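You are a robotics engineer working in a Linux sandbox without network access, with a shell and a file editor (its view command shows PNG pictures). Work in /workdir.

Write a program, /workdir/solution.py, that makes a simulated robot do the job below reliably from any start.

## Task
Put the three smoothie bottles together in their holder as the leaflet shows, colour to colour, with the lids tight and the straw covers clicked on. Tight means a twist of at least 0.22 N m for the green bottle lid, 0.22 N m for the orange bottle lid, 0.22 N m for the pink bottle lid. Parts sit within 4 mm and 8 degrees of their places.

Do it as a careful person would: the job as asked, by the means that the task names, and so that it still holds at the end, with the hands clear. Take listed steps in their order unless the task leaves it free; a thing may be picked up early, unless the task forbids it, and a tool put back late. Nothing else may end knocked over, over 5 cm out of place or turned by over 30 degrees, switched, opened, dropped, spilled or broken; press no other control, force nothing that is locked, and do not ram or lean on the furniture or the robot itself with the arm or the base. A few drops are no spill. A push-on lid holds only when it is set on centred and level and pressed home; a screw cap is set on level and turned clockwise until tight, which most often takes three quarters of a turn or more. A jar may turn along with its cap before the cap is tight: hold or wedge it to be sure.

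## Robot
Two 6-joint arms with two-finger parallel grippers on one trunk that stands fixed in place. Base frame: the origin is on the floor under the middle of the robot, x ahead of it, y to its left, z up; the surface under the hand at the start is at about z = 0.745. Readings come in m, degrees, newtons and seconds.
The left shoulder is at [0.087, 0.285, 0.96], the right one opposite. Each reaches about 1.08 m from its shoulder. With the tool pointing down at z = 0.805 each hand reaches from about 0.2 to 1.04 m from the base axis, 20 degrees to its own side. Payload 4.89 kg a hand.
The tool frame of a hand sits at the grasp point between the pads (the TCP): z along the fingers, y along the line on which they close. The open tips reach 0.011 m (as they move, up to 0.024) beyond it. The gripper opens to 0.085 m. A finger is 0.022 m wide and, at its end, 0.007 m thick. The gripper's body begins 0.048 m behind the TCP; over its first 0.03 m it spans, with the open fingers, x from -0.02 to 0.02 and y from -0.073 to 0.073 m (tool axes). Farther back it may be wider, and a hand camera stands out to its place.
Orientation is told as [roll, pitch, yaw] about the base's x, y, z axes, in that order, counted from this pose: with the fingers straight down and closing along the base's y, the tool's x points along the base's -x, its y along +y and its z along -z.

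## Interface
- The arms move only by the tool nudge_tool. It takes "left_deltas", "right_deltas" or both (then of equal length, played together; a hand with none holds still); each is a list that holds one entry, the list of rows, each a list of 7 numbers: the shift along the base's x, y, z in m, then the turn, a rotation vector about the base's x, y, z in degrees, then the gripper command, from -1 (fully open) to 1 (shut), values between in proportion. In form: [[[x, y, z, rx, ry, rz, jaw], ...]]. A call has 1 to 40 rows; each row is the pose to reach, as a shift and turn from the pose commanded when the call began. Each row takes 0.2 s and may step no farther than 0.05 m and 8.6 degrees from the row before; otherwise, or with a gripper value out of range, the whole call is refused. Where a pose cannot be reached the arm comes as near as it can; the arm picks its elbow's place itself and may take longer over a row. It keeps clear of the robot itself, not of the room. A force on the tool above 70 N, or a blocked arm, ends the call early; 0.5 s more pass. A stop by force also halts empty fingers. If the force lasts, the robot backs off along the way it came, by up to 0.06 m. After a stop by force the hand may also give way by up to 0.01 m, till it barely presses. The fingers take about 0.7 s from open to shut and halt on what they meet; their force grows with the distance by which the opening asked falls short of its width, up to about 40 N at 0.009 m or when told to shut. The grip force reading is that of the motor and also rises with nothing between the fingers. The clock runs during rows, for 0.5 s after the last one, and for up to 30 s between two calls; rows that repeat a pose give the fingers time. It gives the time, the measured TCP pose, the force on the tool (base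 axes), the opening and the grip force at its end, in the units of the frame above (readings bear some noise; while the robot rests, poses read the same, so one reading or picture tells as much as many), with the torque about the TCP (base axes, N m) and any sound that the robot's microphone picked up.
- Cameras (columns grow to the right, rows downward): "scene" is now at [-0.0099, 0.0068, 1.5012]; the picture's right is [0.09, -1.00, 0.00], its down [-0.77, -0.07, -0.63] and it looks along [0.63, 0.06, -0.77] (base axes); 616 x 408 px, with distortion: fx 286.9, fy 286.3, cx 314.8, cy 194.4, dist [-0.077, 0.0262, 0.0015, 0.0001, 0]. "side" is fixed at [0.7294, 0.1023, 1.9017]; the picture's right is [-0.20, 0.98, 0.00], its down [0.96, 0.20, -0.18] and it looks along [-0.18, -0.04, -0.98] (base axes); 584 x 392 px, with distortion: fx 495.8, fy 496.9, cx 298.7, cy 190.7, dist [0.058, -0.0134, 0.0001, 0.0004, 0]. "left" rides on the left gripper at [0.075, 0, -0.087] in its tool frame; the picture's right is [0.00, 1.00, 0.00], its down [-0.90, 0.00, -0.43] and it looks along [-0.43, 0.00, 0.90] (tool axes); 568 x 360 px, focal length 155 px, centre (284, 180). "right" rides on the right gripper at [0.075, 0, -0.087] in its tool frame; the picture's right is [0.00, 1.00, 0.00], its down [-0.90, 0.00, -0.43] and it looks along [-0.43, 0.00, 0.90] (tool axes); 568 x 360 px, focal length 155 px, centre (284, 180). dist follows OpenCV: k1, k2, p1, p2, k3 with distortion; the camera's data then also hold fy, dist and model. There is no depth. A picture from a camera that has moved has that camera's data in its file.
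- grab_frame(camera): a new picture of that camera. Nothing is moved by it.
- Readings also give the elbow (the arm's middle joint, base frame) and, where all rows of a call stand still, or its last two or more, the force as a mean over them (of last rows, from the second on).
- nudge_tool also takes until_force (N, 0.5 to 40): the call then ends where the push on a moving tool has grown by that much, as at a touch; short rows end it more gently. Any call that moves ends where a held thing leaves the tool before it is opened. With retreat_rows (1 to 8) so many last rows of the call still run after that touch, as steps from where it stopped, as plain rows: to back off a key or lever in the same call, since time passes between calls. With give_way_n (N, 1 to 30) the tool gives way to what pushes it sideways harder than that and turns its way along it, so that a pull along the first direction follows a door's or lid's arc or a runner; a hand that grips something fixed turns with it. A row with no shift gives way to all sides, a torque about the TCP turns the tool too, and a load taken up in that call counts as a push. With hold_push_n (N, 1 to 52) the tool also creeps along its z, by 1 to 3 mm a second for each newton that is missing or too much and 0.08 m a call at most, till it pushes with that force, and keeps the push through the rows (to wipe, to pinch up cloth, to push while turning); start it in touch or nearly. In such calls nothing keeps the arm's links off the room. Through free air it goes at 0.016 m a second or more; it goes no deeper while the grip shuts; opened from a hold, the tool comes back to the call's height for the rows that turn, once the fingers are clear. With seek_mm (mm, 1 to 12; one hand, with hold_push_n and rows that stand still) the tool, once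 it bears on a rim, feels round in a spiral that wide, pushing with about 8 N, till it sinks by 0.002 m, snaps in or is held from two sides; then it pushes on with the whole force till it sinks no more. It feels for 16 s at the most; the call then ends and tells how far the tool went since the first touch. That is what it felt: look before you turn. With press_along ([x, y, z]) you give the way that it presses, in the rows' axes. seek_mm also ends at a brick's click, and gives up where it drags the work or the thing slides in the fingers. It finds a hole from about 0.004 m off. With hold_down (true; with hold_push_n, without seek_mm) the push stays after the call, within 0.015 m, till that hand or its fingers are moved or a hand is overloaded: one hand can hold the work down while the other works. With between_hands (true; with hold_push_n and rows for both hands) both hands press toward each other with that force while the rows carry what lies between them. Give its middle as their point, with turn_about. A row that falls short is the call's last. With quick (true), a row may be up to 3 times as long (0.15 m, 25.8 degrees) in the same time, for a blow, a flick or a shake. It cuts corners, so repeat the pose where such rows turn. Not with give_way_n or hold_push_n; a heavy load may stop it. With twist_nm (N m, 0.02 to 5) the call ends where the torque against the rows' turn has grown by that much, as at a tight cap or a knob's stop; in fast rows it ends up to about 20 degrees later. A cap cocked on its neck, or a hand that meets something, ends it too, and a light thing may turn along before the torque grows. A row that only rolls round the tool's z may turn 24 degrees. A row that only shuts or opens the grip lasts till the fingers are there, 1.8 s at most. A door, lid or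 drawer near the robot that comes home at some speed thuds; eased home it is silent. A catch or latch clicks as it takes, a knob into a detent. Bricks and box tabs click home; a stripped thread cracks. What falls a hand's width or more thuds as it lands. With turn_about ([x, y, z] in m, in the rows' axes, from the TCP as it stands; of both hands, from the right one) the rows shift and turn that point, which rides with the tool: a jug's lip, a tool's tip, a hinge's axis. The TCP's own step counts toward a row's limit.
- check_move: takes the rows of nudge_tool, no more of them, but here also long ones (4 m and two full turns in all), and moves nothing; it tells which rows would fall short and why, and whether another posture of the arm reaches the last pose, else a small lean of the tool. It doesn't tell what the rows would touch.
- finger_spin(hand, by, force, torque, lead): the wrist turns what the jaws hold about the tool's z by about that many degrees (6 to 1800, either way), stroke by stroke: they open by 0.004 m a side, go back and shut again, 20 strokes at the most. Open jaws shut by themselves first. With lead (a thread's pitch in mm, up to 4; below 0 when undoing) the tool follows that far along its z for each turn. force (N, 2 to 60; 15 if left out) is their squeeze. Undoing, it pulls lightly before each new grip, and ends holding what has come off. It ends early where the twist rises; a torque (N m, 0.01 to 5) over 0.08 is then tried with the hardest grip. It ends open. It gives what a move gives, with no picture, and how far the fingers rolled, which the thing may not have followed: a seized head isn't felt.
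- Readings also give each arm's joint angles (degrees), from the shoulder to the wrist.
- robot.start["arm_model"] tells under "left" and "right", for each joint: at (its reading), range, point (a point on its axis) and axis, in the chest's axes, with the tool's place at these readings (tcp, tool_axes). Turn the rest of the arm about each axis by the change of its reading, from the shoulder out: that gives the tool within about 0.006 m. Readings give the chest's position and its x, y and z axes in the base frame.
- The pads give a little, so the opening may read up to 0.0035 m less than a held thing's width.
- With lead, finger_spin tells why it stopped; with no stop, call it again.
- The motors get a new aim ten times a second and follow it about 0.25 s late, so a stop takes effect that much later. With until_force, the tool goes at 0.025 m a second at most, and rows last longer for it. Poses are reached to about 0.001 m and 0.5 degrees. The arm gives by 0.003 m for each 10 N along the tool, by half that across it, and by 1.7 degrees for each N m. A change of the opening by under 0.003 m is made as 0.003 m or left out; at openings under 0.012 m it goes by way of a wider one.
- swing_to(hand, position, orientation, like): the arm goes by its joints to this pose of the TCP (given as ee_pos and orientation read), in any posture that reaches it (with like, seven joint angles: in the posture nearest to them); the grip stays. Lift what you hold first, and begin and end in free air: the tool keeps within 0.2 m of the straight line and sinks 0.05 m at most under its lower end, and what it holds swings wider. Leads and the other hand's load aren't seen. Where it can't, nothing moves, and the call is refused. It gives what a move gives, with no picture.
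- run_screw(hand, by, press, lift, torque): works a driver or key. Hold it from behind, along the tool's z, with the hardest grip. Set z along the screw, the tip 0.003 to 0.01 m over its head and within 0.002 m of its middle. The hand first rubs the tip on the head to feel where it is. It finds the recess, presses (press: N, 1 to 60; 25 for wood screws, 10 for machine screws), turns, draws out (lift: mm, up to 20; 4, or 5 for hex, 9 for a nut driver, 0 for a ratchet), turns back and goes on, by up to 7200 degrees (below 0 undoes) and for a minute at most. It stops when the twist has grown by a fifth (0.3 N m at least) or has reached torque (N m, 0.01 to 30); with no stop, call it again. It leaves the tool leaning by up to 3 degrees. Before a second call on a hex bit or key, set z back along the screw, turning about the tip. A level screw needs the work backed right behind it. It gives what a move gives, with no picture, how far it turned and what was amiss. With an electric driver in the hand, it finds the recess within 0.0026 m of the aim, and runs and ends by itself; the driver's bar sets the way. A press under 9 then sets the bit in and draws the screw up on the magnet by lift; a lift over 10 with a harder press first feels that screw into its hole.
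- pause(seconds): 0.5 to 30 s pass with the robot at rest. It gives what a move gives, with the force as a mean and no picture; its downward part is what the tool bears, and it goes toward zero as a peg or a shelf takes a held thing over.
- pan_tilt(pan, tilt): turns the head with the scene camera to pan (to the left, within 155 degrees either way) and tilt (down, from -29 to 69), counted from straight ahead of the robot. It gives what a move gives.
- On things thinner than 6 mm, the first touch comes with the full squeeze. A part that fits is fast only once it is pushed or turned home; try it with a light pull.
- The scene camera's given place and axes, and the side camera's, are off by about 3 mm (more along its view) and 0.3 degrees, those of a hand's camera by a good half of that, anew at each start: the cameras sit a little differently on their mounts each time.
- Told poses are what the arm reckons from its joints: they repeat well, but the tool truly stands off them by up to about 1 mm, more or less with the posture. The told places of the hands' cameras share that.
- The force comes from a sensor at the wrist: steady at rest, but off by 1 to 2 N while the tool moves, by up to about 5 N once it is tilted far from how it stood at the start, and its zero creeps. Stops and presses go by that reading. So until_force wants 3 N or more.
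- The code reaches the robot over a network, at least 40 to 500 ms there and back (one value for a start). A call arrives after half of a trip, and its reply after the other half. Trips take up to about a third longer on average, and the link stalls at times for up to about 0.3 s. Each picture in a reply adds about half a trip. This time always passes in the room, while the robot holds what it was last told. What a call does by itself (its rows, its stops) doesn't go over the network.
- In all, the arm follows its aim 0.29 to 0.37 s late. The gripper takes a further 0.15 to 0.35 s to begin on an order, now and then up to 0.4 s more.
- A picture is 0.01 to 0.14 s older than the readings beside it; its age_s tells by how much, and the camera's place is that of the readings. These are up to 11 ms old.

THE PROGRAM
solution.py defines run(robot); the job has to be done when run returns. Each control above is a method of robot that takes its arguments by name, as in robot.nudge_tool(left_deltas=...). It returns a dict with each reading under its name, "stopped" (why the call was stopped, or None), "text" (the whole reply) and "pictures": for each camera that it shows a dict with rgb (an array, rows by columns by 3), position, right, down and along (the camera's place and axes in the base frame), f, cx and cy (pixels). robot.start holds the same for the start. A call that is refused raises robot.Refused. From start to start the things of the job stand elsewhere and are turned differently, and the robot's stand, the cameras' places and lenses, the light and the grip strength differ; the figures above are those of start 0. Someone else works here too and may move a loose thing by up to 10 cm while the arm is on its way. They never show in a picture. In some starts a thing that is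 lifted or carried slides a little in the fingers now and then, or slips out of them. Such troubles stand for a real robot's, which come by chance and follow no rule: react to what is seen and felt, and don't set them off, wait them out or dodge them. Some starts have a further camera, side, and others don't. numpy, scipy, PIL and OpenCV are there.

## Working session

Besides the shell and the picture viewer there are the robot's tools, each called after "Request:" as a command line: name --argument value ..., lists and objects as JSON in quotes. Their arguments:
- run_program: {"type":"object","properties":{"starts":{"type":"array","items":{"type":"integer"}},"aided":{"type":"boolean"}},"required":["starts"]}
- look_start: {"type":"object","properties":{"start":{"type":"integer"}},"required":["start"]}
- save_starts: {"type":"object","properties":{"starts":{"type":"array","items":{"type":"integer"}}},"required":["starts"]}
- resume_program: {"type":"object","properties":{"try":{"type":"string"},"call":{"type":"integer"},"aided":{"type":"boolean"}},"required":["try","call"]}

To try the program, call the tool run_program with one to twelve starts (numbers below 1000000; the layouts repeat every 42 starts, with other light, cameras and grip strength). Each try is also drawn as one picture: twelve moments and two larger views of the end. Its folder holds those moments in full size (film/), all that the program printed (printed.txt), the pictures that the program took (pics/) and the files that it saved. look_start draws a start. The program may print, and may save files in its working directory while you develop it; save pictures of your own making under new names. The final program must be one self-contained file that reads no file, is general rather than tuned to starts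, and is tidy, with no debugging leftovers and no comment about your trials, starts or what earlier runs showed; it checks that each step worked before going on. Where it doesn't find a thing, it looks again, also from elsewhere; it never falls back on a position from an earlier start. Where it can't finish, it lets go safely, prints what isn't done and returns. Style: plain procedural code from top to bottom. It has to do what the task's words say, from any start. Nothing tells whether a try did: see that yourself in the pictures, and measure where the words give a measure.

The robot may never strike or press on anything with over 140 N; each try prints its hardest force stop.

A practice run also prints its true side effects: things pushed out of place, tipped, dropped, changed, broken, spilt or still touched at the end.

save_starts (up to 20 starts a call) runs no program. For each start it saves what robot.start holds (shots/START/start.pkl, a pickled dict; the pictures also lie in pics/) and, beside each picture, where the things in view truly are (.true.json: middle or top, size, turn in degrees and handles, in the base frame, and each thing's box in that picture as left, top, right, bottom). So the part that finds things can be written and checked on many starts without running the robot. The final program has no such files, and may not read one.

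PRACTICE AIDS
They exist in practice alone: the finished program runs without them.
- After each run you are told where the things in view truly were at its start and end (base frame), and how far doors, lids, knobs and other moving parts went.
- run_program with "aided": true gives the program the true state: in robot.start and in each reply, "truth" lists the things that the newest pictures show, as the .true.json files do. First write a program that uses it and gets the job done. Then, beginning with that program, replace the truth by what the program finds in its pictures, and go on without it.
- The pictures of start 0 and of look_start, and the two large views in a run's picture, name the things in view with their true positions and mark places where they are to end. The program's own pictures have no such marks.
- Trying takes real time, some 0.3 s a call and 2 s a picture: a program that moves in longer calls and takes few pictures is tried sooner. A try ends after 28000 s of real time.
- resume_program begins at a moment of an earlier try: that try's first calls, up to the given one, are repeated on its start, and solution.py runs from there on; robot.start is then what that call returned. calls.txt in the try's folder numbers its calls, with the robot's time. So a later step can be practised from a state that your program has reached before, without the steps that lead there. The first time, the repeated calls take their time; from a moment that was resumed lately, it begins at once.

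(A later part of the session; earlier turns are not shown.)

Request:
run_program --starts '[124,125,126,127,128,129,130,131,132,133,134,135]' --aided true

```text
start 124: the program ran to its end; ended at 1458 s after 778 calls; force stops 0; side effects: none; picture: runs/024_start124/film.png
truly, at the start (base frame, m): green smoothie bottle middle [0.706, 0.225, 0.819], turned -85.0 degrees; strainer insert middle [0.596, 0.412, 0.772], turned -152.0 degrees; steel straw middle [0.706, 0.125, 0.841], turned -90.0 degrees; orange smoothie bottle middle [0.833, 0.358, 0.772], turned -91.0 degrees; strainer insert middle [0.458, 0.438, 0.772], turned -25.0 degrees; steel straw middle [0.706, 0.07, 0.841], turned -90.0 degrees; pink smoothie bottle middle [0.57, 0.299, 0.819], turned -131.0 degrees; strainer insert middle [0.68, 0.312, 0.772], turned 143.0 degrees; steel straw middle [0.706, 0.015, 0.841], turned -90.0 degrees; green bottle lid middle [0.597, -0.252, 0.775], turned -3.0 degrees; green straw cover middle [0.7, -0.337, 0.759], turned -127.0 degrees; orange bottle lid middle [0.501, -0.165, 0.775], turned -90.0 degrees; orange straw cover middle [0.759, 0.053, 0.77], turned -179.0 degrees; pink bottle lid middle [0.611, -0.165, 0.775], turned -90.0 degrees; pink straw cover middle [0.801, -0.193, 0.758], turned -145.0 degrees; bottle holder middle [0.561, 0.07, 0.784], turned -90.0 degrees
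truly, at the end (base frame, m): green smoothie bottle middle [0.564, 0.157, 0.824], turned 86.0 degrees; strainer insert middle [0.562, 0.072, 0.879], turned -30.0 degrees; steel straw middle [0.565, 0.157, 0.85], turned 30.0 degrees; orange smoothie bottle middle [0.562, 0.072, 0.824], turned 175.0 degrees; strainer insert middle [0.561, -0.013, 0.879], turned 87.0 degrees; steel straw middle [0.561, -0.013, 0.85], turned 21.0 degrees; pink smoothie bottle middle [0.561, -0.013, 0.824], turned 175.0 degrees; strainer insert middle [0.564, 0.157, 0.879], turned -98.0 degrees; green bottle lid middle [0.564, 0.157, 0.893], turned -69.0 degrees; green straw cover middle [0.564, 0.157, 0.921], turned -120.0 degrees; orange bottle lid middle [0.562, 0.072, 0.893], turned -23.0 degrees; orange straw cover middle [0.562, 0.072, 0.921], turned 171.0 degrees; pink bottle lid middle [0.561, -0.013, 0.893], turned -29.0 degrees; pink straw cover middle [0.561, -0.013, 0.921], turned 153.0 degrees
Setback at 148 s: the bottle has moved.
Setback at 163 s: the bottle is not where it was.
Setback at 756 s: the left arm was stopped on its way.
Setback at 829 s: the left arm was stopped on its way.
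Setback at 960 s: the straw is not where it was.
Setback at 980 s: the straw is not where it was.
Setback at 998 s: the straw is not where it was.
Setback at 1124 s: the right arm was stopped on its way.
fitted 15 setbacks 8  cpu 139

start 125: the program ran to its end; ended at 1811 s after 949 calls; force stops 0; side effects: none; picture: runs/024_start125/film.png
truly, at the start (base frame, m): green smoothie bottle middle [0.658, 0.109, 0.819], turned 95.0 degrees; strainer insert middle [0.525, 0.266, 0.772], turned -112.0 degrees; steel straw middle [0.706, 0.075, 0.841], turned -90.0 degrees; orange smoothie bottle middle [0.673, 0.29, 0.819], turned -6.0 degrees; strainer insert middle [0.597, 0.384, 0.772], turned 149.0 degrees; steel straw middle [0.706, 0.02, 0.841], turned -90.0 degrees; pink smoothie bottle middle [0.62, 0.476, 0.772], turned -163.0 degrees; strainer insert middle [0.456, 0.336, 0.772], turned 175.0 degrees; steel straw middle [0.706, -0.035, 0.841], turned -90.0 degrees; green bottle lid middle [0.603, -0.381, 0.77], turned 5.0 degrees; green straw cover middle [0.72, -0.328, 0.771], turned 49.0 degrees; orange bottle lid middle [0.465, -0.172, 0.775], turned 124.0 degrees; orange straw cover middle [0.653, -0.02, 0.771], turned 53.0 degrees; pink bottle lid middle [0.574, -0.204, 0.775], turned 178.0 degrees; pink straw cover middle [0.703, -0.179, 0.771], turned -38.0 degrees; bottle holder middle [0.561, 0.02, 0.784], turned -90.0 degrees
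truly, at the end (base frame, m): green smoothie bottle middle [0.566, 0.106, 0.824], turned 174.0 degrees; strainer insert middle [0.566, 0.106, 0.879], turned -3.0 degrees; steel straw middle [0.681, 0.004, 0.761], turned 1.0 degrees; orange smoothie bottle middle [0.563, 0.021, 0.824], turned -7.0 degrees; strainer insert middle [0.561, -0.064, 0.879], turned -99.0 degrees; steel straw middle [0.567, 0.107, 0.85], turned 147.0 degrees; pink smoothie bottle middle [0.56, -0.064, 0.824], turned -7.0 degrees; strainer insert middle [0.564, 0.021, 0.879], turned -68.0 degrees; steel straw middle [0.564, 0.021, 0.85], turned 147.0 degrees; green bottle lid middle [0.566, 0.106, 0.893], turned -160.0 degrees; green straw cover middle [0.566, 0.106, 0.921], turned 149.0 degrees; orange bottle lid middle [0.563, 0.021, 0.893], turned 34.0 degrees; orange straw cover middle [0.563, 0.021, 0.921], turned 72.0 degrees; pink bottle lid middle [0.56, -0.064, 0.893], turned 78.0 degrees; pink straw cover middle [0.703, -0.179, 0.771], turned -38.0 degrees
Setback at 462 s: the lid has slid in the fingers.
Setback at 796 s: the left arm was stopped on its way.
Setback at 933 s: the fingers did not get the straw.
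Setback at 1032 s: the fingers did not get the straw.
Setback at 1118 s: the fingers did not get the straw.
Setback at 1143 s: the fingers did not get the straw.
Setback at 1243 s: the fingers did not get the straw.
Setback at 1296 s: the fingers did not get the straw.
Setback at 1379 s: the fingers did not get the straw.
Setback at 1402 s: the fingers did not get the straw.
Setback at 1485 s: the fingers did not get the straw.
Setback at 1517 s: the fingers did not get the straw.
Setback at 1582 s: the right arm was stopped on its way.
Not done: the straw at the pink pocket.
Not done: the cover at the pink pocket.
fitted 13 setbacks 13  cpu 205

start 126: the program ran to its end; ended at 1331 s after 712 calls; force stops 0; side effects: none; picture: runs/024_start126/film.png
truly, at the start (base frame, m): green smoothie bottle middle [0.715, 0.139, 0.819], turned -27.0 degrees; strainer insert middle [0.613, 0.255, 0.772], turned -133.0 degrees; steel straw middle [0.706, 0.075, 0.841], turned -90.0 degrees; orange smoothie bottle middle [0.633, 0.496, 0.772], turned -31.0 degrees; strainer insert middle [0.8, 0.339, 0.764], turned -120.0 degrees; steel straw middle [0.706, 0.02, 0.841], turned -90.0 degrees; pink smoothie bottle middle [0.683, 0.442, 0.807], turned -116.0 degrees; strainer insert middle [0.427, 0.354, 0.76], turned 51.0 degrees; steel straw middle [0.706, -0.035, 0.841], turned -90.0 degrees; green bottle lid middle [0.523, -0.292, 0.775], turned 10.0 degrees; green straw cover middle [0.556, -0.406, 0.759], turned -100.0 degrees; orange bottle lid middle [0.426, -0.114, 0.77], turned 31.0 degrees; orange straw cover middle [0.482, 0.056, 0.77], turned 151.0 degrees; pink bottle lid middle [0.556, -0.199, 0.775], turned -35.0 degrees;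 pink straw cover middle [0.801, -0.289, 0.758], turned -84.0 degrees; bottle holder middle [0.561, 0.02, 0.784], turned -90.0 degrees
truly, at the end (base frame, m): green smoothie bottle middle [0.564, 0.106, 0.824], turned -95.0 degrees; strainer insert middle [0.564, 0.106, 0.879], turned -11.0 degrees; steel straw middle [0.564, 0.106, 0.85], turned 30.0 degrees; orange smoothie bottle middle [0.563, 0.021, 0.824], turned 85.0 degrees; strainer insert middle [0.561, -0.065, 0.879], turned -84.0 degrees; steel straw middle [0.563, 0.02, 0.85], turned 30.0 degrees; pink smoothie bottle middle [0.562, -0.065, 0.824], turned 176.0 degrees; strainer insert middle [0.562, 0.02, 0.879], turned 173.0 degrees; steel straw middle [0.561, -0.063, 0.85], turned 143.0 degrees; green bottle lid middle [0.564, 0.106, 0.893], turned -52.0 degrees; green straw cover middle [0.564, 0.106, 0.921], turned 43.0 degrees; orange bottle lid middle [0.563, 0.021, 0.893], turned 118.0 degrees; orange straw cover middle [0.563, 0.021, 0.921], turned 134.0 degrees; pink bottle lid middle [0.562, -0.065, 0.893], turned -120.0 degrees; pink straw cover middle [0.562, -0.065, 0.921], turned 179.0 degrees
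Setback at 987 s: the right arm was stopped on its way.
fitted 15 setbacks 1  cpu 87

start 127: the program ran to its end; ended at 2098 s after 1069 calls; force stops 0; side effects: none; picture: runs/024_start127/film.png
truly, at the start (base frame, m): green smoothie bottle middle [0.73, 0.27, 0.819], turned -110.0 degrees; strainer insert middle [0.611, 0.522, 0.765], turned 16.0 degrees; steel straw middle [0.706, 0.175, 0.841], turned -90.0 degrees; orange smoothie bottle middle [0.866, 0.391, 0.772], turned 77.0 degrees; strainer insert middle [0.682, 0.4, 0.772], turned -104.0 degrees; steel straw middle [0.706, 0.12, 0.841], turned -90.0 degrees; pink smoothie bottle middle [0.534, 0.599, 0.772], turned -175.0 degrees; strainer insert middle [0.603, 0.35, 0.772], turned -175.0 degrees; steel straw middle [0.706, 0.065, 0.841], turned -90.0 degrees; green bottle lid middle [0.599, -0.303, 0.763], turned 115.0 degrees; green straw cover middle [0.598, -0.182, 0.771], turned 38.0 degrees; orange bottle lid middle [0.53, -0.099, 0.775], turned 55.0 degrees; orange straw cover middle [0.648, 0.254, 0.771], turned 20.0 degrees; pink bottle lid middle [0.611, -0.115, 0.775], turned -90.0 degrees; pink straw cover middle [0.797, -0.223, 0.758], turned -6.0 degrees; bottle holder middle [0.561, 0.12, 0.784], turned -90.0 degrees
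truly, at the end (base frame, m): green smoothie bottle middle [0.565, 0.207, 0.824], turned -6.0 degrees; strainer insert middle [0.562, 0.037, 0.879], turned -88.0 degrees; steel straw middle [0.565, 0.207, 0.85], turned -150.0 degrees; orange smoothie bottle middle [0.564, 0.122, 0.824], turned -96.0 degrees; strainer insert middle [0.563, 0.122, 0.879], turned 18.0 degrees; steel straw middle [0.56, 0.039, 0.85], turned 64.0 degrees; pink smoothie bottle middle [0.562, 0.037, 0.824], turned -96.0 degrees; strainer insert middle [0.565, 0.208, 0.879], turned 54.0 degrees; green bottle lid middle [0.565, 0.207, 0.893], turned 167.0 degrees; green straw cover middle [0.565, 0.207, 0.921], turned 51.0 degrees; orange bottle lid middle [0.564, 0.122, 0.893], turned -28.0 degrees; orange straw cover middle [0.564, 0.122, 0.921], turned -62.0 degrees; pink bottle lid middle [0.562, 0.037, 0.893], turned -17.0 degrees; pink straw cover middle [0.562, 0.037, 0.921], turned 31.0 degrees
Setback at 168 s: the left arm was stopped on its way.
Setback at 245 s: the left arm was stopped on its way.
Setback at 1020 s: the left arm was stopped on its way.
Setback at 1114 s: the left arm was stopped on its way.
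Setback at 1202 s: the left arm was stopped on its way.
Setback at 1284 s: the left hand was stopped while it rose.
Setback at 1657 s: there is no room to take the cover.
Setback at 1692 s: there is no room to take the cover.
Setback at 1730 s: there is no room to take the cover.
Setback at 1760 s: the right arm was stopped on its way.
Setback at 1892 s: the right arm was stopped on its way.
fitted 15 setbacks 11  cpu 182

start 128: the program ran to its end; ended at 2158 s after 1098 calls; force stops 0; side effects: none; picture: runs/024_start128/film.png
truly, at the start (base frame, m): green smoothie bottle middle [0.644, -0.057, 0.819], turned -7.0 degrees; strainer insert middle [0.451, 0.217, 0.772], turned 75.0 degrees; steel straw middle [0.706, -0.025, 0.841], turned -90.0 degrees; orange smoothie bottle middle [0.708, 0.158, 0.819], turned 79.0 degrees; strainer insert middle [0.602, 0.331, 0.764], turned 141.0 degrees; steel straw middle [0.706, -0.08, 0.841], turned -90.0 degrees; pink smoothie bottle middle [0.849, 0.225, 0.772], turned 81.0 degrees; strainer insert middle [0.52, 0.248, 0.772], turned 94.0 degrees; steel straw middle [0.706, -0.135, 0.841], turned -90.0 degrees; green bottle lid middle [0.538, -0.324, 0.775], turned -122.0 degrees; green straw cover middle [0.746, -0.423, 0.77], turned -30.0 degrees; orange bottle lid middle [0.427, -0.25, 0.77], turned 67.0 degrees; orange straw cover middle [0.737, 0.019, 0.77], turned 104.0 degrees; pink bottle lid middle [0.649, -0.244, 0.775], turned 82.0 degrees; pink straw cover middle [0.803, -0.346, 0.758], turned -59.0 degrees; bottle holder middle [0.561, -0.08, 0.784], turned -90.0 degrees
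truly, at the end (base frame, m): green smoothie bottle middle [0.569, 0.007, 0.824], turned 174.0 degrees; strainer insert middle [0.569, 0.006, 0.879], turned -58.0 degrees; steel straw middle [0.675, -0.008, 0.761], turned 141.0 degrees; orange smoothie bottle middle [0.565, -0.078, 0.824], turned 84.0 degrees; strainer insert middle [0.565, -0.078, 0.879], turned 19.0 degrees; steel straw middle [0.569, 0.006, 0.85], turned 27.0 degrees; pink smoothie bottle middle [0.562, -0.163, 0.824], turned -7.0 degrees; strainer insert middle [0.561, -0.163, 0.879], turned -146.0 degrees; steel straw middle [0.568, -0.078, 0.85], turned 129.0 degrees; green bottle lid middle [0.569, 0.007, 0.893], turned -76.0 degrees; green straw cover middle [0.569, 0.007, 0.921], turned -83.0 degrees; orange bottle lid middle [0.565, -0.078, 0.893], turned -21.0 degrees; orange straw cover middle [0.565, -0.078, 0.921], turned -26.0 degrees; pink bottle lid middle [0.562, -0.163, 0.893], turned 139.0 degrees; pink straw cover middle [0.803, -0.346, 0.758], turned -59.0 degrees
Setback at 933 s: the right arm was stopped on its way.
Setback at 1052 s: the fingers did not get the straw.
Setback at 1143 s: the right arm was stopped on its way.
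Setback at 1237 s: the fingers did not get the straw.
Setback at 1328 s: the right hand was stopped while it rose.
Setback at 1410 s: the fingers did not get the straw.
Setback at 1436 s: the fingers did not get the straw.
Setback at 1518 s: the fingers did not get the straw.
Setback at 1570 s: the fingers did not get the straw.
Setback at 1648 s: the fingers did not get the straw.
Setback at 1675 s: the fingers did not get the straw.
Setback at 1802 s: the cover has slid in the fingers.
Setback at 2058 s: the left arm was stopped on its way.
Setback at 2110 s: the cover is not where it was.
Not done: the straw at the pink pocket.
Not done: the cover at the pink pocket.
fitted 13 setbacks 14  cpu 219

start 129: the program ran to its end; ended at 1505 s after 704 calls; force stops 0; side effects: none; picture: runs/024_start129/film.png
truly, at the start (base frame, m): green smoothie bottle middle [0.577, 0.227, 0.819], turned -108.0 degrees; strainer insert middle [0.401, 0.363, 0.772], turned 26.0 degrees; steel straw middle [0.556, 0.125, 0.841], turned -90.0 degrees; orange smoothie bottle middle [0.549, 0.378, 0.819], turned 2.0 degrees; strainer insert middle [0.484, 0.479, 0.765], turned 112.0 degrees; steel straw middle [0.556, 0.07, 0.841], turned -90.0 degrees; pink smoothie bottle middle [0.597, 0.571, 0.772], turned 0.0 degrees; strainer insert middle [0.6, 0.305, 0.772], turned 15.0 degrees; steel straw middle [0.556, 0.015, 0.841], turned -90.0 degrees; green bottle lid middle [0.466, -0.232, 0.775], turned 176.0 degrees; green straw cover middle [0.486, -0.301, 0.77], turned 143.0 degrees; orange bottle lid middle [0.283, 0.027, 0.771], turned 82.0 degrees; orange straw cover middle [0.531, -0.052, 0.77], turned 110.0 degrees; pink bottle lid middle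 [0.609, -0.266, 0.775], turned 111.0 degrees; pink straw cover middle [0.66, -0.173, 0.758], turned 34.0 degrees; bottle holder middle [0.411, 0.07, 0.784], turned -90.0 degrees
truly, at the end (base frame, m): green smoothie bottle middle [0.416, 0.155, 0.824], turned -6.0 degrees; strainer insert middle [0.416, 0.155, 0.879], turned 140.0 degrees; steel straw middle [0.416, 0.155, 0.85], turned 148.0 degrees; orange smoothie bottle middle [0.413, 0.069, 0.824], turned -6.0 degrees; strainer insert middle [0.413, 0.069, 0.879], turned 15.0 degrees; steel straw middle [0.413, 0.069, 0.85], turned 29.0 degrees; pink smoothie bottle middle [0.41, -0.015, 0.824], turned 83.0 degrees; strainer insert middle [0.41, -0.015, 0.879], turned 119.0 degrees; steel straw middle [0.41, -0.015, 0.85], turned 28.0 degrees; green bottle lid middle [0.416, 0.155, 0.893], turned -137.0 degrees; green straw cover middle [0.416, 0.155, 0.921], turned 144.0 degrees; orange bottle lid middle [0.413, 0.069, 0.893], turned -98.0 degrees; orange straw cover middle [0.413, 0.069, 0.921], turned 43.0 degrees; pink bottle lid middle [0.41, -0.015, 0.893], turned 177.0 degrees; pink straw cover middle [0.41, -0.015, 0.921], turned 130.0 degrees; green towel middle [0.711, -0.468, 0.766], its own corners [[0.751, -0.557, 0.746], [0.676, -0.555, 0.749], [0.621, -0.526, 0.748], [0.749, -0.392, 0.747]], 21% lying open
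Setback at 1291 s: the right arm was stopped on its way.
fitted 15 setbacks 1  cpu 99

start 130: the program ran to its end; ended at 1738 s after 867 calls; force stops 0; side effects: none; picture: runs/024_start130/film.png
truly, at the start (base frame, m): green smoothie bottle middle [0.557, 0.209, 0.819], turned 27.0 degrees; strainer insert middle [0.554, 0.49, 0.76], turned 106.0 degrees; steel straw middle [0.606, 0.125, 0.841], turned -90.0 degrees; orange smoothie bottle middle [0.481, 0.367, 0.819], turned 156.0 degrees; strainer insert middle [0.429, 0.488, 0.764], turned 141.0 degrees; steel straw middle [0.606, 0.07, 0.841], turned -90.0 degrees; pink smoothie bottle middle [0.626, 0.381, 0.819], turned -179.0 degrees; strainer insert middle [0.359, 0.366, 0.772], turned 116.0 degrees; steel straw middle [0.606, 0.015, 0.841], turned -90.0 degrees; green bottle lid middle [0.369, -0.213, 0.775], turned 167.0 degrees; green straw cover middle [0.583, -0.27, 0.77], turned 52.0 degrees; orange bottle lid middle [0.325, 0.059, 0.77], turned -59.0 degrees; orange straw cover middle [0.561, -0.05, 0.77], turned -13.0 degrees; pink bottle lid middle [0.324, -0.072, 0.769], turned -137.0 degrees; pink straw cover middle [0.648, -0.145, 0.77], turned -49.0 degrees; bottle holder middle [0.461, 0.07, 0.784], turned -90.0 degrees
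truly, at the end (base frame, m): green smoothie bottle middle [0.464, 0.157, 0.824], turned 174.0 degrees; strainer insert middle [0.461, -0.013, 0.879], turned -140.0 degrees; steel straw middle [0.702, 0.068, 0.749], turned -164.0 degrees; orange smoothie bottle middle [0.463, 0.073, 0.824], turned 175.0 degrees; strainer insert middle [0.462, 0.072, 0.879], turned 35.0 degrees; steel straw middle [0.461, -0.012, 0.85], turned -152.0 degrees; pink smoothie bottle middle [0.461, -0.012, 0.824], turned 176.0 degrees; strainer insert middle [0.465, 0.157, 0.879], turned -122.0 degrees; steel straw middle [0.463, 0.073, 0.85], turned 149.0 degrees; green bottle lid middle [0.464, 0.157, 0.893], turned 92.0 degrees; green straw cover middle [0.583, -0.266, 0.771], turned 94.0 degrees; orange bottle lid middle [0.463, 0.073, 0.893], turned -29.0 degrees; orange straw cover middle [0.463, 0.073, 0.921], turned -2.0 degrees; pink bottle lid middle [0.461, -0.012, 0.893], turned 153.0 degrees; pink straw cover middle [0.461, -0.012, 0.921], turned -148.0 degrees
Setback at 843 s: the left arm was stopped on its way.
Setback at 930 s: the left arm was stopped on its way.
Setback at 1022 s: the left arm was stopped on its way.
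Setback at 1225 s: there is no room to take the straw.
Setback at 1268 s: there is no room to take the straw.
Setback at 1309 s: there is no room to take the straw.
Setback at 1352 s: there is no room to take the straw.
Setback at 1395 s: there is no room to take the straw.
Setback at 1438 s: there is no room to take the straw.
Setback at 1480 s: there is no room to take the straw.
Setback at 1602 s: the right arm was stopped on its way.
Not done: the straw at the green pocket.
Not done: the cover at the green pocket.
fitted 13 setbacks 11  cpu 149

start 131: the program ran to its end; ended at 1291 s after 723 calls; force stops 0; side effects: none; picture: runs/024_start131/film.png
truly, at the start (base frame, m): green smoothie bottle middle [0.579, 0.09, 0.819], turned 107.0 degrees; strainer insert middle [0.453, 0.348, 0.772], turned -145.0 degrees; steel straw middle [0.606, 0.025, 0.841], turned -90.0 degrees; orange smoothie bottle middle [0.647, 0.227, 0.819], turned 98.0 degrees; strainer insert middle [0.649, 0.38, 0.765], turned -177.0 degrees; steel straw middle [0.606, -0.03, 0.841], turned -90.0 degrees; pink smoothie bottle middle [0.363, 0.348, 0.819], turned -63.0 degrees; strainer insert middle [0.542, 0.201, 0.772], turned -49.0 degrees; steel straw middle [0.606, -0.085, 0.841], turned -90.0 degrees; green bottle lid middle [0.453, -0.403, 0.775], turned -170.0 degrees; green straw cover middle [0.514, -0.329, 0.771], turned 148.0 degrees; orange bottle lid middle [0.374, -0.2, 0.775], turned -15.0 degrees; orange straw cover middle [0.564, -0.176, 0.771], turned 75.0 degrees; pink bottle lid middle [0.511, -0.265, 0.775], turned -90.0 degrees; pink straw cover middle [0.663, -0.232, 0.77], turned -17.0 degrees; bottle holder middle [0.461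, -0.03, 0.784], turned -90.0 degrees
truly, at the end (base frame, m): green smoothie bottle middle [0.464, 0.058, 0.824], turned 175.0 degrees; strainer insert middle [0.462, -0.026, 0.879], turned -22.0 degrees; steel straw middle [0.465, 0.057, 0.85], turned 35.0 degrees; orange smoothie bottle middle [0.461, -0.027, 0.824], turned 175.0 degrees; strainer insert middle [0.458, -0.111, 0.879], turned 129.0 degrees; steel straw middle [0.46, -0.027, 0.85], turned -46.0 degrees; pink smoothie bottle middle [0.458, -0.112, 0.824], turned -95.0 degrees; strainer insert middle [0.465, 0.058, 0.879], turned 66.0 degrees; steel straw middle [0.459, -0.112, 0.85], turned 28.0 degrees; green bottle lid middle [0.464, 0.058, 0.893], turned 117.0 degrees; green straw cover middle [0.464, 0.058, 0.921], turned -98.0 degrees; orange bottle lid middle [0.461, -0.027, 0.893], turned 15.0 degrees; orange straw cover middle [0.461, -0.027, 0.921], turned -92.0 degrees; pink bottle lid middle [0.458, -0.112, 0.893], turned -179.0 degrees; pink straw cover middle [0.458, -0.112, 0.921], turned 2.0 degrees
Setback at 702 s: the left arm was stopped on its way.
Setback at 774 s: the right arm was stopped on its way.
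Setback at 1206 s: the right arm was stopped on its way.
fitted 15 setbacks 3  cpu 111

start 132: the program ran to its end; ended at 1775 s after 810 calls; force stops 0; side effects: none; picture: runs/024_start132/film.png
truly, at the start (base frame, m): green smoothie bottle middle [0.691, 0.082, 0.819], turned 6.0 degrees; strainer insert middle [0.427, 0.313, 0.765], turned -166.0 degrees; steel straw middle [0.706, 0.025, 0.841], turned -90.0 degrees; orange smoothie bottle middle [0.525, 0.345, 0.819], turned 169.0 degrees; strainer insert middle [0.423, 0.205, 0.76], turned -163.0 degrees; steel straw middle [0.706, -0.03, 0.841], turned -90.0 degrees; pink smoothie bottle middle [0.711, 0.261, 0.819], turned 99.0 degrees; strainer insert middle [0.596, 0.338, 0.772], turned 167.0 degrees; steel straw middle [0.706, -0.085, 0.841], turned -90.0 degrees; green bottle lid middle [0.572, -0.452, 0.763], turned -8.0 degrees; green straw cover middle [0.591, -0.322, 0.77], turned -2.0 degrees; orange bottle lid middle [0.436, -0.079, 0.772], turned -131.0 degrees; orange straw cover middle [0.715, -0.163, 0.77], turned -14.0 degrees; pink bottle lid middle [0.779, -0.36, 0.771], turned 176.0 degrees; pink straw cover middle [0.755, -0.262, 0.77], turned -103.0 degrees; bottle holder middle [0.561, -0.03, 0.784], turned -90.0 degrees
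truly, at the end (base frame, m): green smoothie bottle middle [0.564, 0.054, 0.824], turned -95.0 degrees; strainer insert middle [0.562, -0.116, 0.879], turned -20.0 degrees; steel straw middle [0.564, 0.054, 0.85], turned -90.0 degrees; orange smoothie bottle middle [0.563, -0.03, 0.824], turned 175.0 degrees; strainer insert middle [0.564, 0.055, 0.879], turned -50.0 degrees; steel straw middle [0.559, -0.117, 0.85], turned -25.0 degrees; pink smoothie bottle middle [0.562, -0.115, 0.824], turned 85.0 degrees; strainer insert middle [0.563, -0.03, 0.879], turned -75.0 degrees; steel straw middle [0.563, -0.03, 0.85], turned 151.0 degrees; green bottle lid middle [0.564, 0.054, 0.893], turned -99.0 degrees; green straw cover middle [0.564, 0.054, 0.921], turned 15.0 degrees; orange bottle lid middle [0.563, -0.03, 0.893], turned 169.0 degrees; orange straw cover middle [0.563, -0.03, 0.921], turned -126.0 degrees; pink bottle lid middle [0.562, -0.115, 0.893], turned -135.0 degrees; pink straw cover middle [0.562, -0.115, 0.921], turned 113.0 degrees
Setback at 957 s: the left arm was stopped on its way.
Setback at 1062 s: the right arm was stopped on its way.
Setback at 1268 s: the straw is not where it was.
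Setback at 1585 s: the right arm was stopped on its way.
fitted 15 setbacks 4  cpu 131

start 133: the program ran to its end; ended at 1811 s after 814 calls; force stops 0; side effects: none; picture: runs/024_start133/film.png
truly, at the start (base frame, m): green smoothie bottle middle [0.694, -0.12, 0.819], turned 86.0 degrees; strainer insert middle [0.553, 0.428, 0.764], turned -7.0 degrees; steel straw middle [0.706, 0.075, 0.841], turned -90.0 degrees; orange smoothie bottle middle [0.853, 0.374, 0.772], turned 102.0 degrees; strainer insert middle [0.725, 0.253, 0.772], turned -27.0 degrees; steel straw middle [0.706, 0.02, 0.841], turned -90.0 degrees; pink smoothie bottle middle [0.616, 0.258, 0.819], turned 141.0 degrees; strainer insert middle [0.487, 0.34, 0.772], turned 83.0 degrees; steel straw middle [0.706, -0.035, 0.841], turned -90.0 degrees; green bottle lid middle [0.472, -0.303, 0.775], turned 142.0 degrees; green straw cover middle [0.586, -0.389, 0.758], turned 90.0 degrees; orange bottle lid middle [0.424, -0.152, 0.769], turned -92.0 degrees; orange straw cover middle [0.651, -0.046, 0.77], turned 48.0 degrees; pink bottle lid middle [0.611, -0.215, 0.775], turned -90.0 degrees; pink straw cover middle [0.752, -0.235, 0.77], turned -31.0 degrees; bottle holder middle [0.561, 0.02, 0.784], turned -90.0 degrees
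truly, at the end (base frame, m): green smoothie bottle middle [0.569, 0.107, 0.824], turned 84.0 degrees; strainer insert middle [0.564, -0.063, 0.879], turned -117.0 degrees; steel straw middle [0.569, 0.107, 0.85], turned 28.0 degrees; orange smoothie bottle middle [0.567, 0.022, 0.824], turned -95.0 degrees; strainer insert middle [0.57, 0.108, 0.879], turned 94.0 degrees; steel straw middle [0.617, 0.088, 0.761], turned 2.0 degrees; pink smoothie bottle middle [0.564, -0.063, 0.824], turned 86.0 degrees; strainer insert middle [0.567, 0.023, 0.879], turned -153.0 degrees; steel straw middle [0.563, -0.062, 0.85], turned 42.0 degrees; green bottle lid middle [0.569, 0.107, 0.893], turned -169.0 degrees; green straw cover middle [0.569, 0.107, 0.921], turned -63.0 degrees; orange bottle lid middle [0.567, 0.022, 0.893], turned 147.0 degrees; orange straw cover middle [0.654, -0.044, 0.771], turned 26.0 degrees; pink bottle lid middle [0.564, -0.063, 0.893], turned -32.0 degrees; pink straw cover middle [0.564, -0.063, 0.921], turned -155.0 degrees
Setback at 1004 s: the left arm was stopped on its way.
Setback at 1090 s: the straw is not where it was.
Setback at 1110 s: the straw is not where it was.
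Setback at 1220 s: the fingers did not get the straw.
Setback at 1252 s: the fingers did not get the straw.
Setback at 1344 s: the fingers did not get the straw.
Setback at 1374 s: the fingers did not get the straw.
Setback at 1470 s: the fingers did not get the straw.
Setback at 1501 s: the fingers did not get the straw.
Setback at 1650 s: the right arm was stopped on its way.
Not done: the straw at the orange pocket.
Not done: the cover at the orange pocket.
fitted 13 setbacks 10  cpu 162

start 134: the program ran to its end; ended at 1774 s after 763 calls; force stops 0; side effects: none; picture: runs/024_start134/film.png
truly, at the start (base frame, m): green smoothie bottle middle [0.557, 0.121, 0.819], turned -95.0 degrees; strainer insert middle [0.486, 0.447, 0.772], turned -155.0 degrees; steel straw middle [0.606, 0.125, 0.841], turned -90.0 degrees; orange smoothie bottle middle [0.591, 0.32, 0.819], turned 30.0 degrees; strainer insert middle [0.686, 0.374, 0.764], turned -92.0 degrees; steel straw middle [0.606, 0.07, 0.841], turned -90.0 degrees; pink smoothie bottle middle [0.552, 0.522, 0.772], turned 178.0 degrees; strainer insert middle [0.36, 0.429, 0.772], turned -167.0 degrees; steel straw middle [0.606, 0.015, 0.841], turned -90.0 degrees; green bottle lid middle [0.41, -0.32, 0.772], turned 2.0 degrees; green straw cover middle [0.586, -0.332, 0.758], turned -80.0 degrees; orange bottle lid middle [0.356, -0.077, 0.775], turned 114.0 degrees; orange straw cover middle [0.641, 0.025, 0.77], turned 173.0 degrees; pink bottle lid middle [0.511, -0.165, 0.775], turned -90.0 degrees; pink straw cover middle [0.656, -0.225, 0.77], turned -57.0 degrees; bottle holder middle [0.461, 0.07, 0.784], turned -90.0 degrees
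truly, at the end (base frame, m): green smoothie bottle middle [0.462, 0.157, 0.824], turned -5.0 degrees; strainer insert middle [0.459, -0.013, 0.879], turned -28.0 degrees; steel straw middle [0.462, 0.157, 0.85], turned -115.0 degrees; orange smoothie bottle middle [0.461, 0.072, 0.824], turned 85.0 degrees; strainer insert middle [0.461, 0.073, 0.879], turned 171.0 degrees; steel straw middle [0.461, 0.071, 0.85], turned 28.0 degrees; pink smoothie bottle middle [0.459, -0.013, 0.824], turned -94.0 degrees; strainer insert middle [0.463, 0.157, 0.879], turned -47.0 degrees; steel straw middle [0.459, -0.014, 0.85], turned 28.0 degrees; green bottle lid middle [0.462, 0.157, 0.893], turned -165.0 degrees; green straw cover middle [0.462, 0.157, 0.921], turned -107.0 degrees; orange bottle lid middle [0.461, 0.072, 0.893], turned 171.0 degrees; orange straw cover middle [0.461, 0.072, 0.921], turned 49.0 degrees; pink bottle lid middle [0.459, -0.013, 0.893], turned -174.0 degrees; pink straw cover middle [0.459, -0.013, 0.921], turned 131.0 degrees
Setback at 1070 s: the left arm was stopped on its way.
Setback at 1408 s: the right arm was stopped on its way.
fitted 15 setbacks 2  cpu 105

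start 135: the program ran to its end; ended at 2595 s after 1203 calls; force stops 0; side effects: none; picture: runs/024_start135/film.png
truly, at the start (base frame, m): green smoothie bottle middle [0.554, 0.088, 0.819], turned -116.0 degrees; strainer insert middle [0.579, 0.429, 0.76], turned -5.0 degrees; steel straw middle [0.606, 0.075, 0.841], turned -90.0 degrees; orange smoothie bottle middle [0.583, 0.255, 0.819], turned 123.0 degrees; strainer insert middle [0.329, 0.383, 0.765], turned -67.0 degrees; steel straw middle [0.606, 0.02, 0.841], turned -90.0 degrees; pink smoothie bottle middle [0.437, 0.487, 0.772], turned -176.0 degrees; strainer insert middle [0.695, 0.329, 0.764], turned -126.0 degrees; steel straw middle [0.606, -0.035, 0.841], turned -90.0 degrees; green bottle lid middle [0.409, -0.331, 0.775], turned 41.0 degrees; green straw cover middle [0.539, -0.335, 0.771], turned -105.0 degrees; orange bottle lid middle [0.325, -0.005, 0.769], turned 98.0 degrees; orange straw cover middle [0.643, -0.134, 0.771], turned 0.0 degrees; pink bottle lid middle [0.33, -0.159, 0.77], turned -65.0 degrees; pink straw cover middle [0.646, -0.246, 0.771], turned 160.0 degrees; bottle holder middle [0.461, 0.02, 0.784], turned -90.0 degrees
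truly, at the end (base frame, m): green smoothie bottle middle [0.464, 0.11, 0.824], turned 174.0 degrees; strainer insert middle [0.459, -0.061, 0.879], turned 117.0 degrees; steel straw middle [0.512, 0.023, 0.761], turned -6.0 degrees; orange smoothie bottle middle [0.462, 0.025, 0.824], turned 173.0 degrees; strainer insert middle [0.464, 0.11, 0.879], turned 82.0 degrees; steel straw middle [0.639, 0.183, 0.761], turned 101.0 degrees; pink smoothie bottle middle [0.459, -0.06, 0.824], turned -6.0 degrees; strainer insert middle [0.462, 0.025, 0.879], turned -81.0 degrees; steel straw middle [0.459, -0.06, 0.85], turned 133.0 degrees; green bottle lid middle [0.464, 0.11, 0.893], turned 151.0 degrees; green straw cover middle [0.539, -0.335, 0.771], turned -105.0 degrees; orange bottle lid middle [0.462, 0.025, 0.893], turned -43.0 degrees; orange straw cover middle [0.643, -0.134, 0.771], turned 0.0 degrees; pink bottle lid middle [0.459, -0.06, 0.893], turned 1.0 degrees; pink straw cover middle [0.459, -0.06, 0.921], turned 151.0 degrees
Setback at 597 s: the lid has slid in the fingers.
Setback at 1047 s: the left arm was stopped on its way.
Setback at 1124 s: the straw is not where it was.
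Setback at 1157 s: the fingers did not get the straw.
Setback at 1192 s: the left arm was stopped on its way.
Setback at 1268 s: the straw is not where it was.
Setback at 1300 s: the fingers did not get the straw.
Setback at 1397 s: the fingers did not get the straw.
Setback at 1426 s: the fingers did not get the straw.
Setback at 1513 s: the fingers did not get the straw.
Setback at 1540 s: the fingers did not get the straw.
Setback at 1569 s: the fingers did not get the straw.
Setback at 1596 s: the fingers did not get the straw.
Setback at 1686 s: the fingers did not get the straw.
Setback at 1718 s: the fingers did not get the straw.
Setback at 1750 s: the fingers did not get the straw.
Setback at 1781 s: the fingers did not get the straw.
Setback at 1876 s: the fingers did not get the straw.
Setback at 1905 s: the fingers did not get the straw.
Setback at 1933 s: the fingers did not get the straw.
Setback at 2018 s: the right arm was stopped on its way.
Setback at 2242 s: the straw is not where it was.
Setback at 2331 s: the fingers did not get the straw.
Setback at 2405 s: the fingers did not get the straw.
Not done: the straw at the green pocket.
Not done: the straw at the orange pocket.
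Not done: the cover at the green pocket.
Not done: the cover at the orange pocket.
fitted 11 setbacks 24  cpu 232
```

```bash
cd /workdir; for s in 125 133; do echo == $s; grep -E "straw" runs/024_start$s/log.txt | grep -v "> adv" | sed -n '1,34p' | cut -c1-170; done
```

```text
== 125
 420  782.3 studied straw None left 4 [0.7068 0.0743 0.841 ] 0 0.67 dz -0.4
 422  783.8 before grasp straw [-0.1  0.4  0. ] 0.6 lean 0 0.024
 425  789.4 gripped straw 0.0076 32.6 [0.6, 0.3, 0.1]
 428  793.4 RELEASE straw [0.669 0.1   0.906] 0
 430  795.9 SETBACK advance straw green the left arm was stopped on its way | None
 430  795.9 LOST straw [0.669 0.101 0.906]
 456  835.2 at seat straw end 4 [ 1.4 -2.8  0. ] 0.0 0.07
 456  835.2 found straw None [0.679 0.005 0.761] 90 0.56 candidates
 464  859.8 studied straw None left 4 [0.7069 0.0195 0.841 ] 0 0.67 dz -0.1
 466  861.4 before grasp straw [-0.6 -0.5  0. ] 0.57 lean 0 0.024
 469  866.9 gripped straw 0.0076 32.8 [0.7, -0.1, 0.1]
 473  872.5 aim straw [0.5664 0.1053 0.8925] 0.8 [ 0.  -0.1  0. ] -0.5
 478  888.1 lowered straw (0, 0) True -0.1 [0.6, 0.3, 0.7]
 482  892.3 at seat straw end 1 [-0.4 -0.2  0. ] 0.0 0.83
 488  903.4 studied straw None left 3 [0.6806 0.0036 0.761 ] 90 0.62 dz 2.0
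 495  920.3 studied straw None right 3 [0.6818 0.0058 0.761 ] 90 0.57 dz 2.1
 497  925.7 before grasp straw [ 0.2 -2.6  0. ] 0.54 lean 60 0.024
 500  931.6 gripped straw 0.0 26.1 [-1.7, 1.4, 0.7]
 501  932.9 SETBACK advance straw orange the fingers did not get the straw | None
 510  947.4 studied straw None right 4 [ 0.7076 -0.0343  0.841 ] 0 0.61 dz 0.5
 512  949.0 before grasp straw [-0.9 -0.1  0. ] 0.54 lean 0 0.024
 515  954.4 gripped straw 0.0076 33.0 [-1.1, -0.4, 2.1]
 519  960.1 aim straw [0.5635 0.0217 0.8925] 0.74 [0.3 0.9 0. ] 0.7
 524  975.7 lowered straw (0, 0) True -0.5 [-0.9, -1.1, 1.9]
 528  979.9 at seat straw end 1 [ 0.3 -0.1  0. ] 0.0 0.89
 535  997.1 studied straw None left 3 [0.6807 0.0048 0.761 ] 90 0.67 dz 1.4
 542 1016.3 studied straw None right 3 [0.6815 0.004  0.761 ] 90 0.63 dz 1.6
 545 1025.0 before grasp straw [ 0.4 -3.   0. ] 0.55 lean 60 0.024
 548 1030.9 gripped straw 0.0 26.5 [-2.2, 1.8, 0.2]
 549 1032.4 SETBACK advance straw pink the fingers did not get the straw | None
 577 1077.1 at seat straw end 4 [ 0.9 -1.8  0. ] 0.0 0.01
 577 1077.1 found straw None [ 0.675 -0.003  0.805] 58 0.38 candidates
 586 1109.1 studied straw None left 4 [0.6791 0.0029 0.8037] 59 0.3 dz -7.8
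 588 1111.1 before grasp straw [-0.3 -3.4  0. ] 0.52 lean 1 0.024
== 133
 423  927.0 studied straw None left 4 [0.7067 0.0744 0.841 ] 0 0.63 dz -1.5
 425  929.5 before grasp straw [0.6 0.6 0. ] 0.74 lean 0 0.024
 428  936.8 gripped straw 0.0077 30.8 [0.2, 0.2, -0.1]
 432  943.4 aim straw [0.5691 0.1061 0.8925] 0.82 [ 3.5 -2.   0. ] -0.2
 437  961.3 lowered straw (0, 0) True -0.3 [0.2, 0.2, 0.4]
 441  966.7 at seat straw end 1 [-1.4  0.9  0. ] 0.0 0.79
 449  985.4 studied straw None left 4 [0.7065 0.0197 0.841 ] 0 0.62 dz -1.3
 451  987.8 before grasp straw [0.4 0.1 0. ] 0.65 lean 0 0.024
 454  994.6 gripped straw 0.0077 31.1 [0.6, 0.5, -0.1]
 457 1000.5 RELEASE straw [0.647 0.001 0.903] 0
 459 1003.9 SETBACK advance straw orange the left arm was stopped on its way | None
 459 1003.9 LOST straw [0.647 0.001 0.903]
 486 1061.4 at seat straw end 4 [ 3.9 -1.   0. ] 0.0 0.1
 486 1061.4 found straw None [0.707 0.019 0.841] 0 0.3 candidates
 494 1089.5 studied straw None left 4 [0.7055 0.0195 0.841 ] 0 0.23 dz 1.7
 494 1089.5 found straw None [0.618 0.052 0.831] 31 0.62 candidates
 494 1089.5 SETBACK advance straw orange the straw is not where it was | None
 502 1109.9 studied straw None left 4 [0.6152 0.0557 0.8417] 30 0.13 dz 0.0
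 502 1109.9 found straw None [0.738 0.024 0.949] 22 0.58 candidates
 502 1109.9 SETBACK advance straw orange the straw is not where it was | None
 511 1138.9 studied straw None right 4 [ 0.7076 -0.0339  0.841 ] 0 0.71 dz 0.5
 513 1143.3 before grasp straw [-0.8 -0.7  0. ] 0.55 lean 0 0.024
 516 1149.5 gripped straw 0.008 30.3 [-0.5, 0.6, 0.8]
 520 1156.4 aim straw [ 0.5648 -0.0615  0.8925] 0.67 [0.4 2.5 0. ] -0.7
 527 1177.2 lowered straw (0, 0) True 0.1 [-1.2, 0.8, 1.5]
 531 1183.0 at seat straw end 1 [-0.5 -0.2  0. ] 0.0 0.89
 540 1204.5 studied straw None left 4 [0.7352 0.0166 0.965 ] 16 0.24 dz 0.0
 542 1211.1 before grasp straw [4.8 2.3 0. ] 0.17 lean 18 0.024
 545 1217.6 gripped straw 0.0 24.9 [0.0, -0.6, 0.1]
 546 1219.6 SETBACK advance straw orange the fingers did not get the straw | None
 555 1238.4 studied straw None left 4 [0.7371 0.014  0.9749] 17 0.29 dz 0.0
 557 1243.7 before grasp straw [ 3.3 -4.5  0. ] 0.22 lean 17 0.024
 560 1250.4 gripped straw 0.0 22.3 [-0.5, -1.4, -0.6]
 561 1252.2 SETBACK advance straw orange the fingers did not get the straw | None
```

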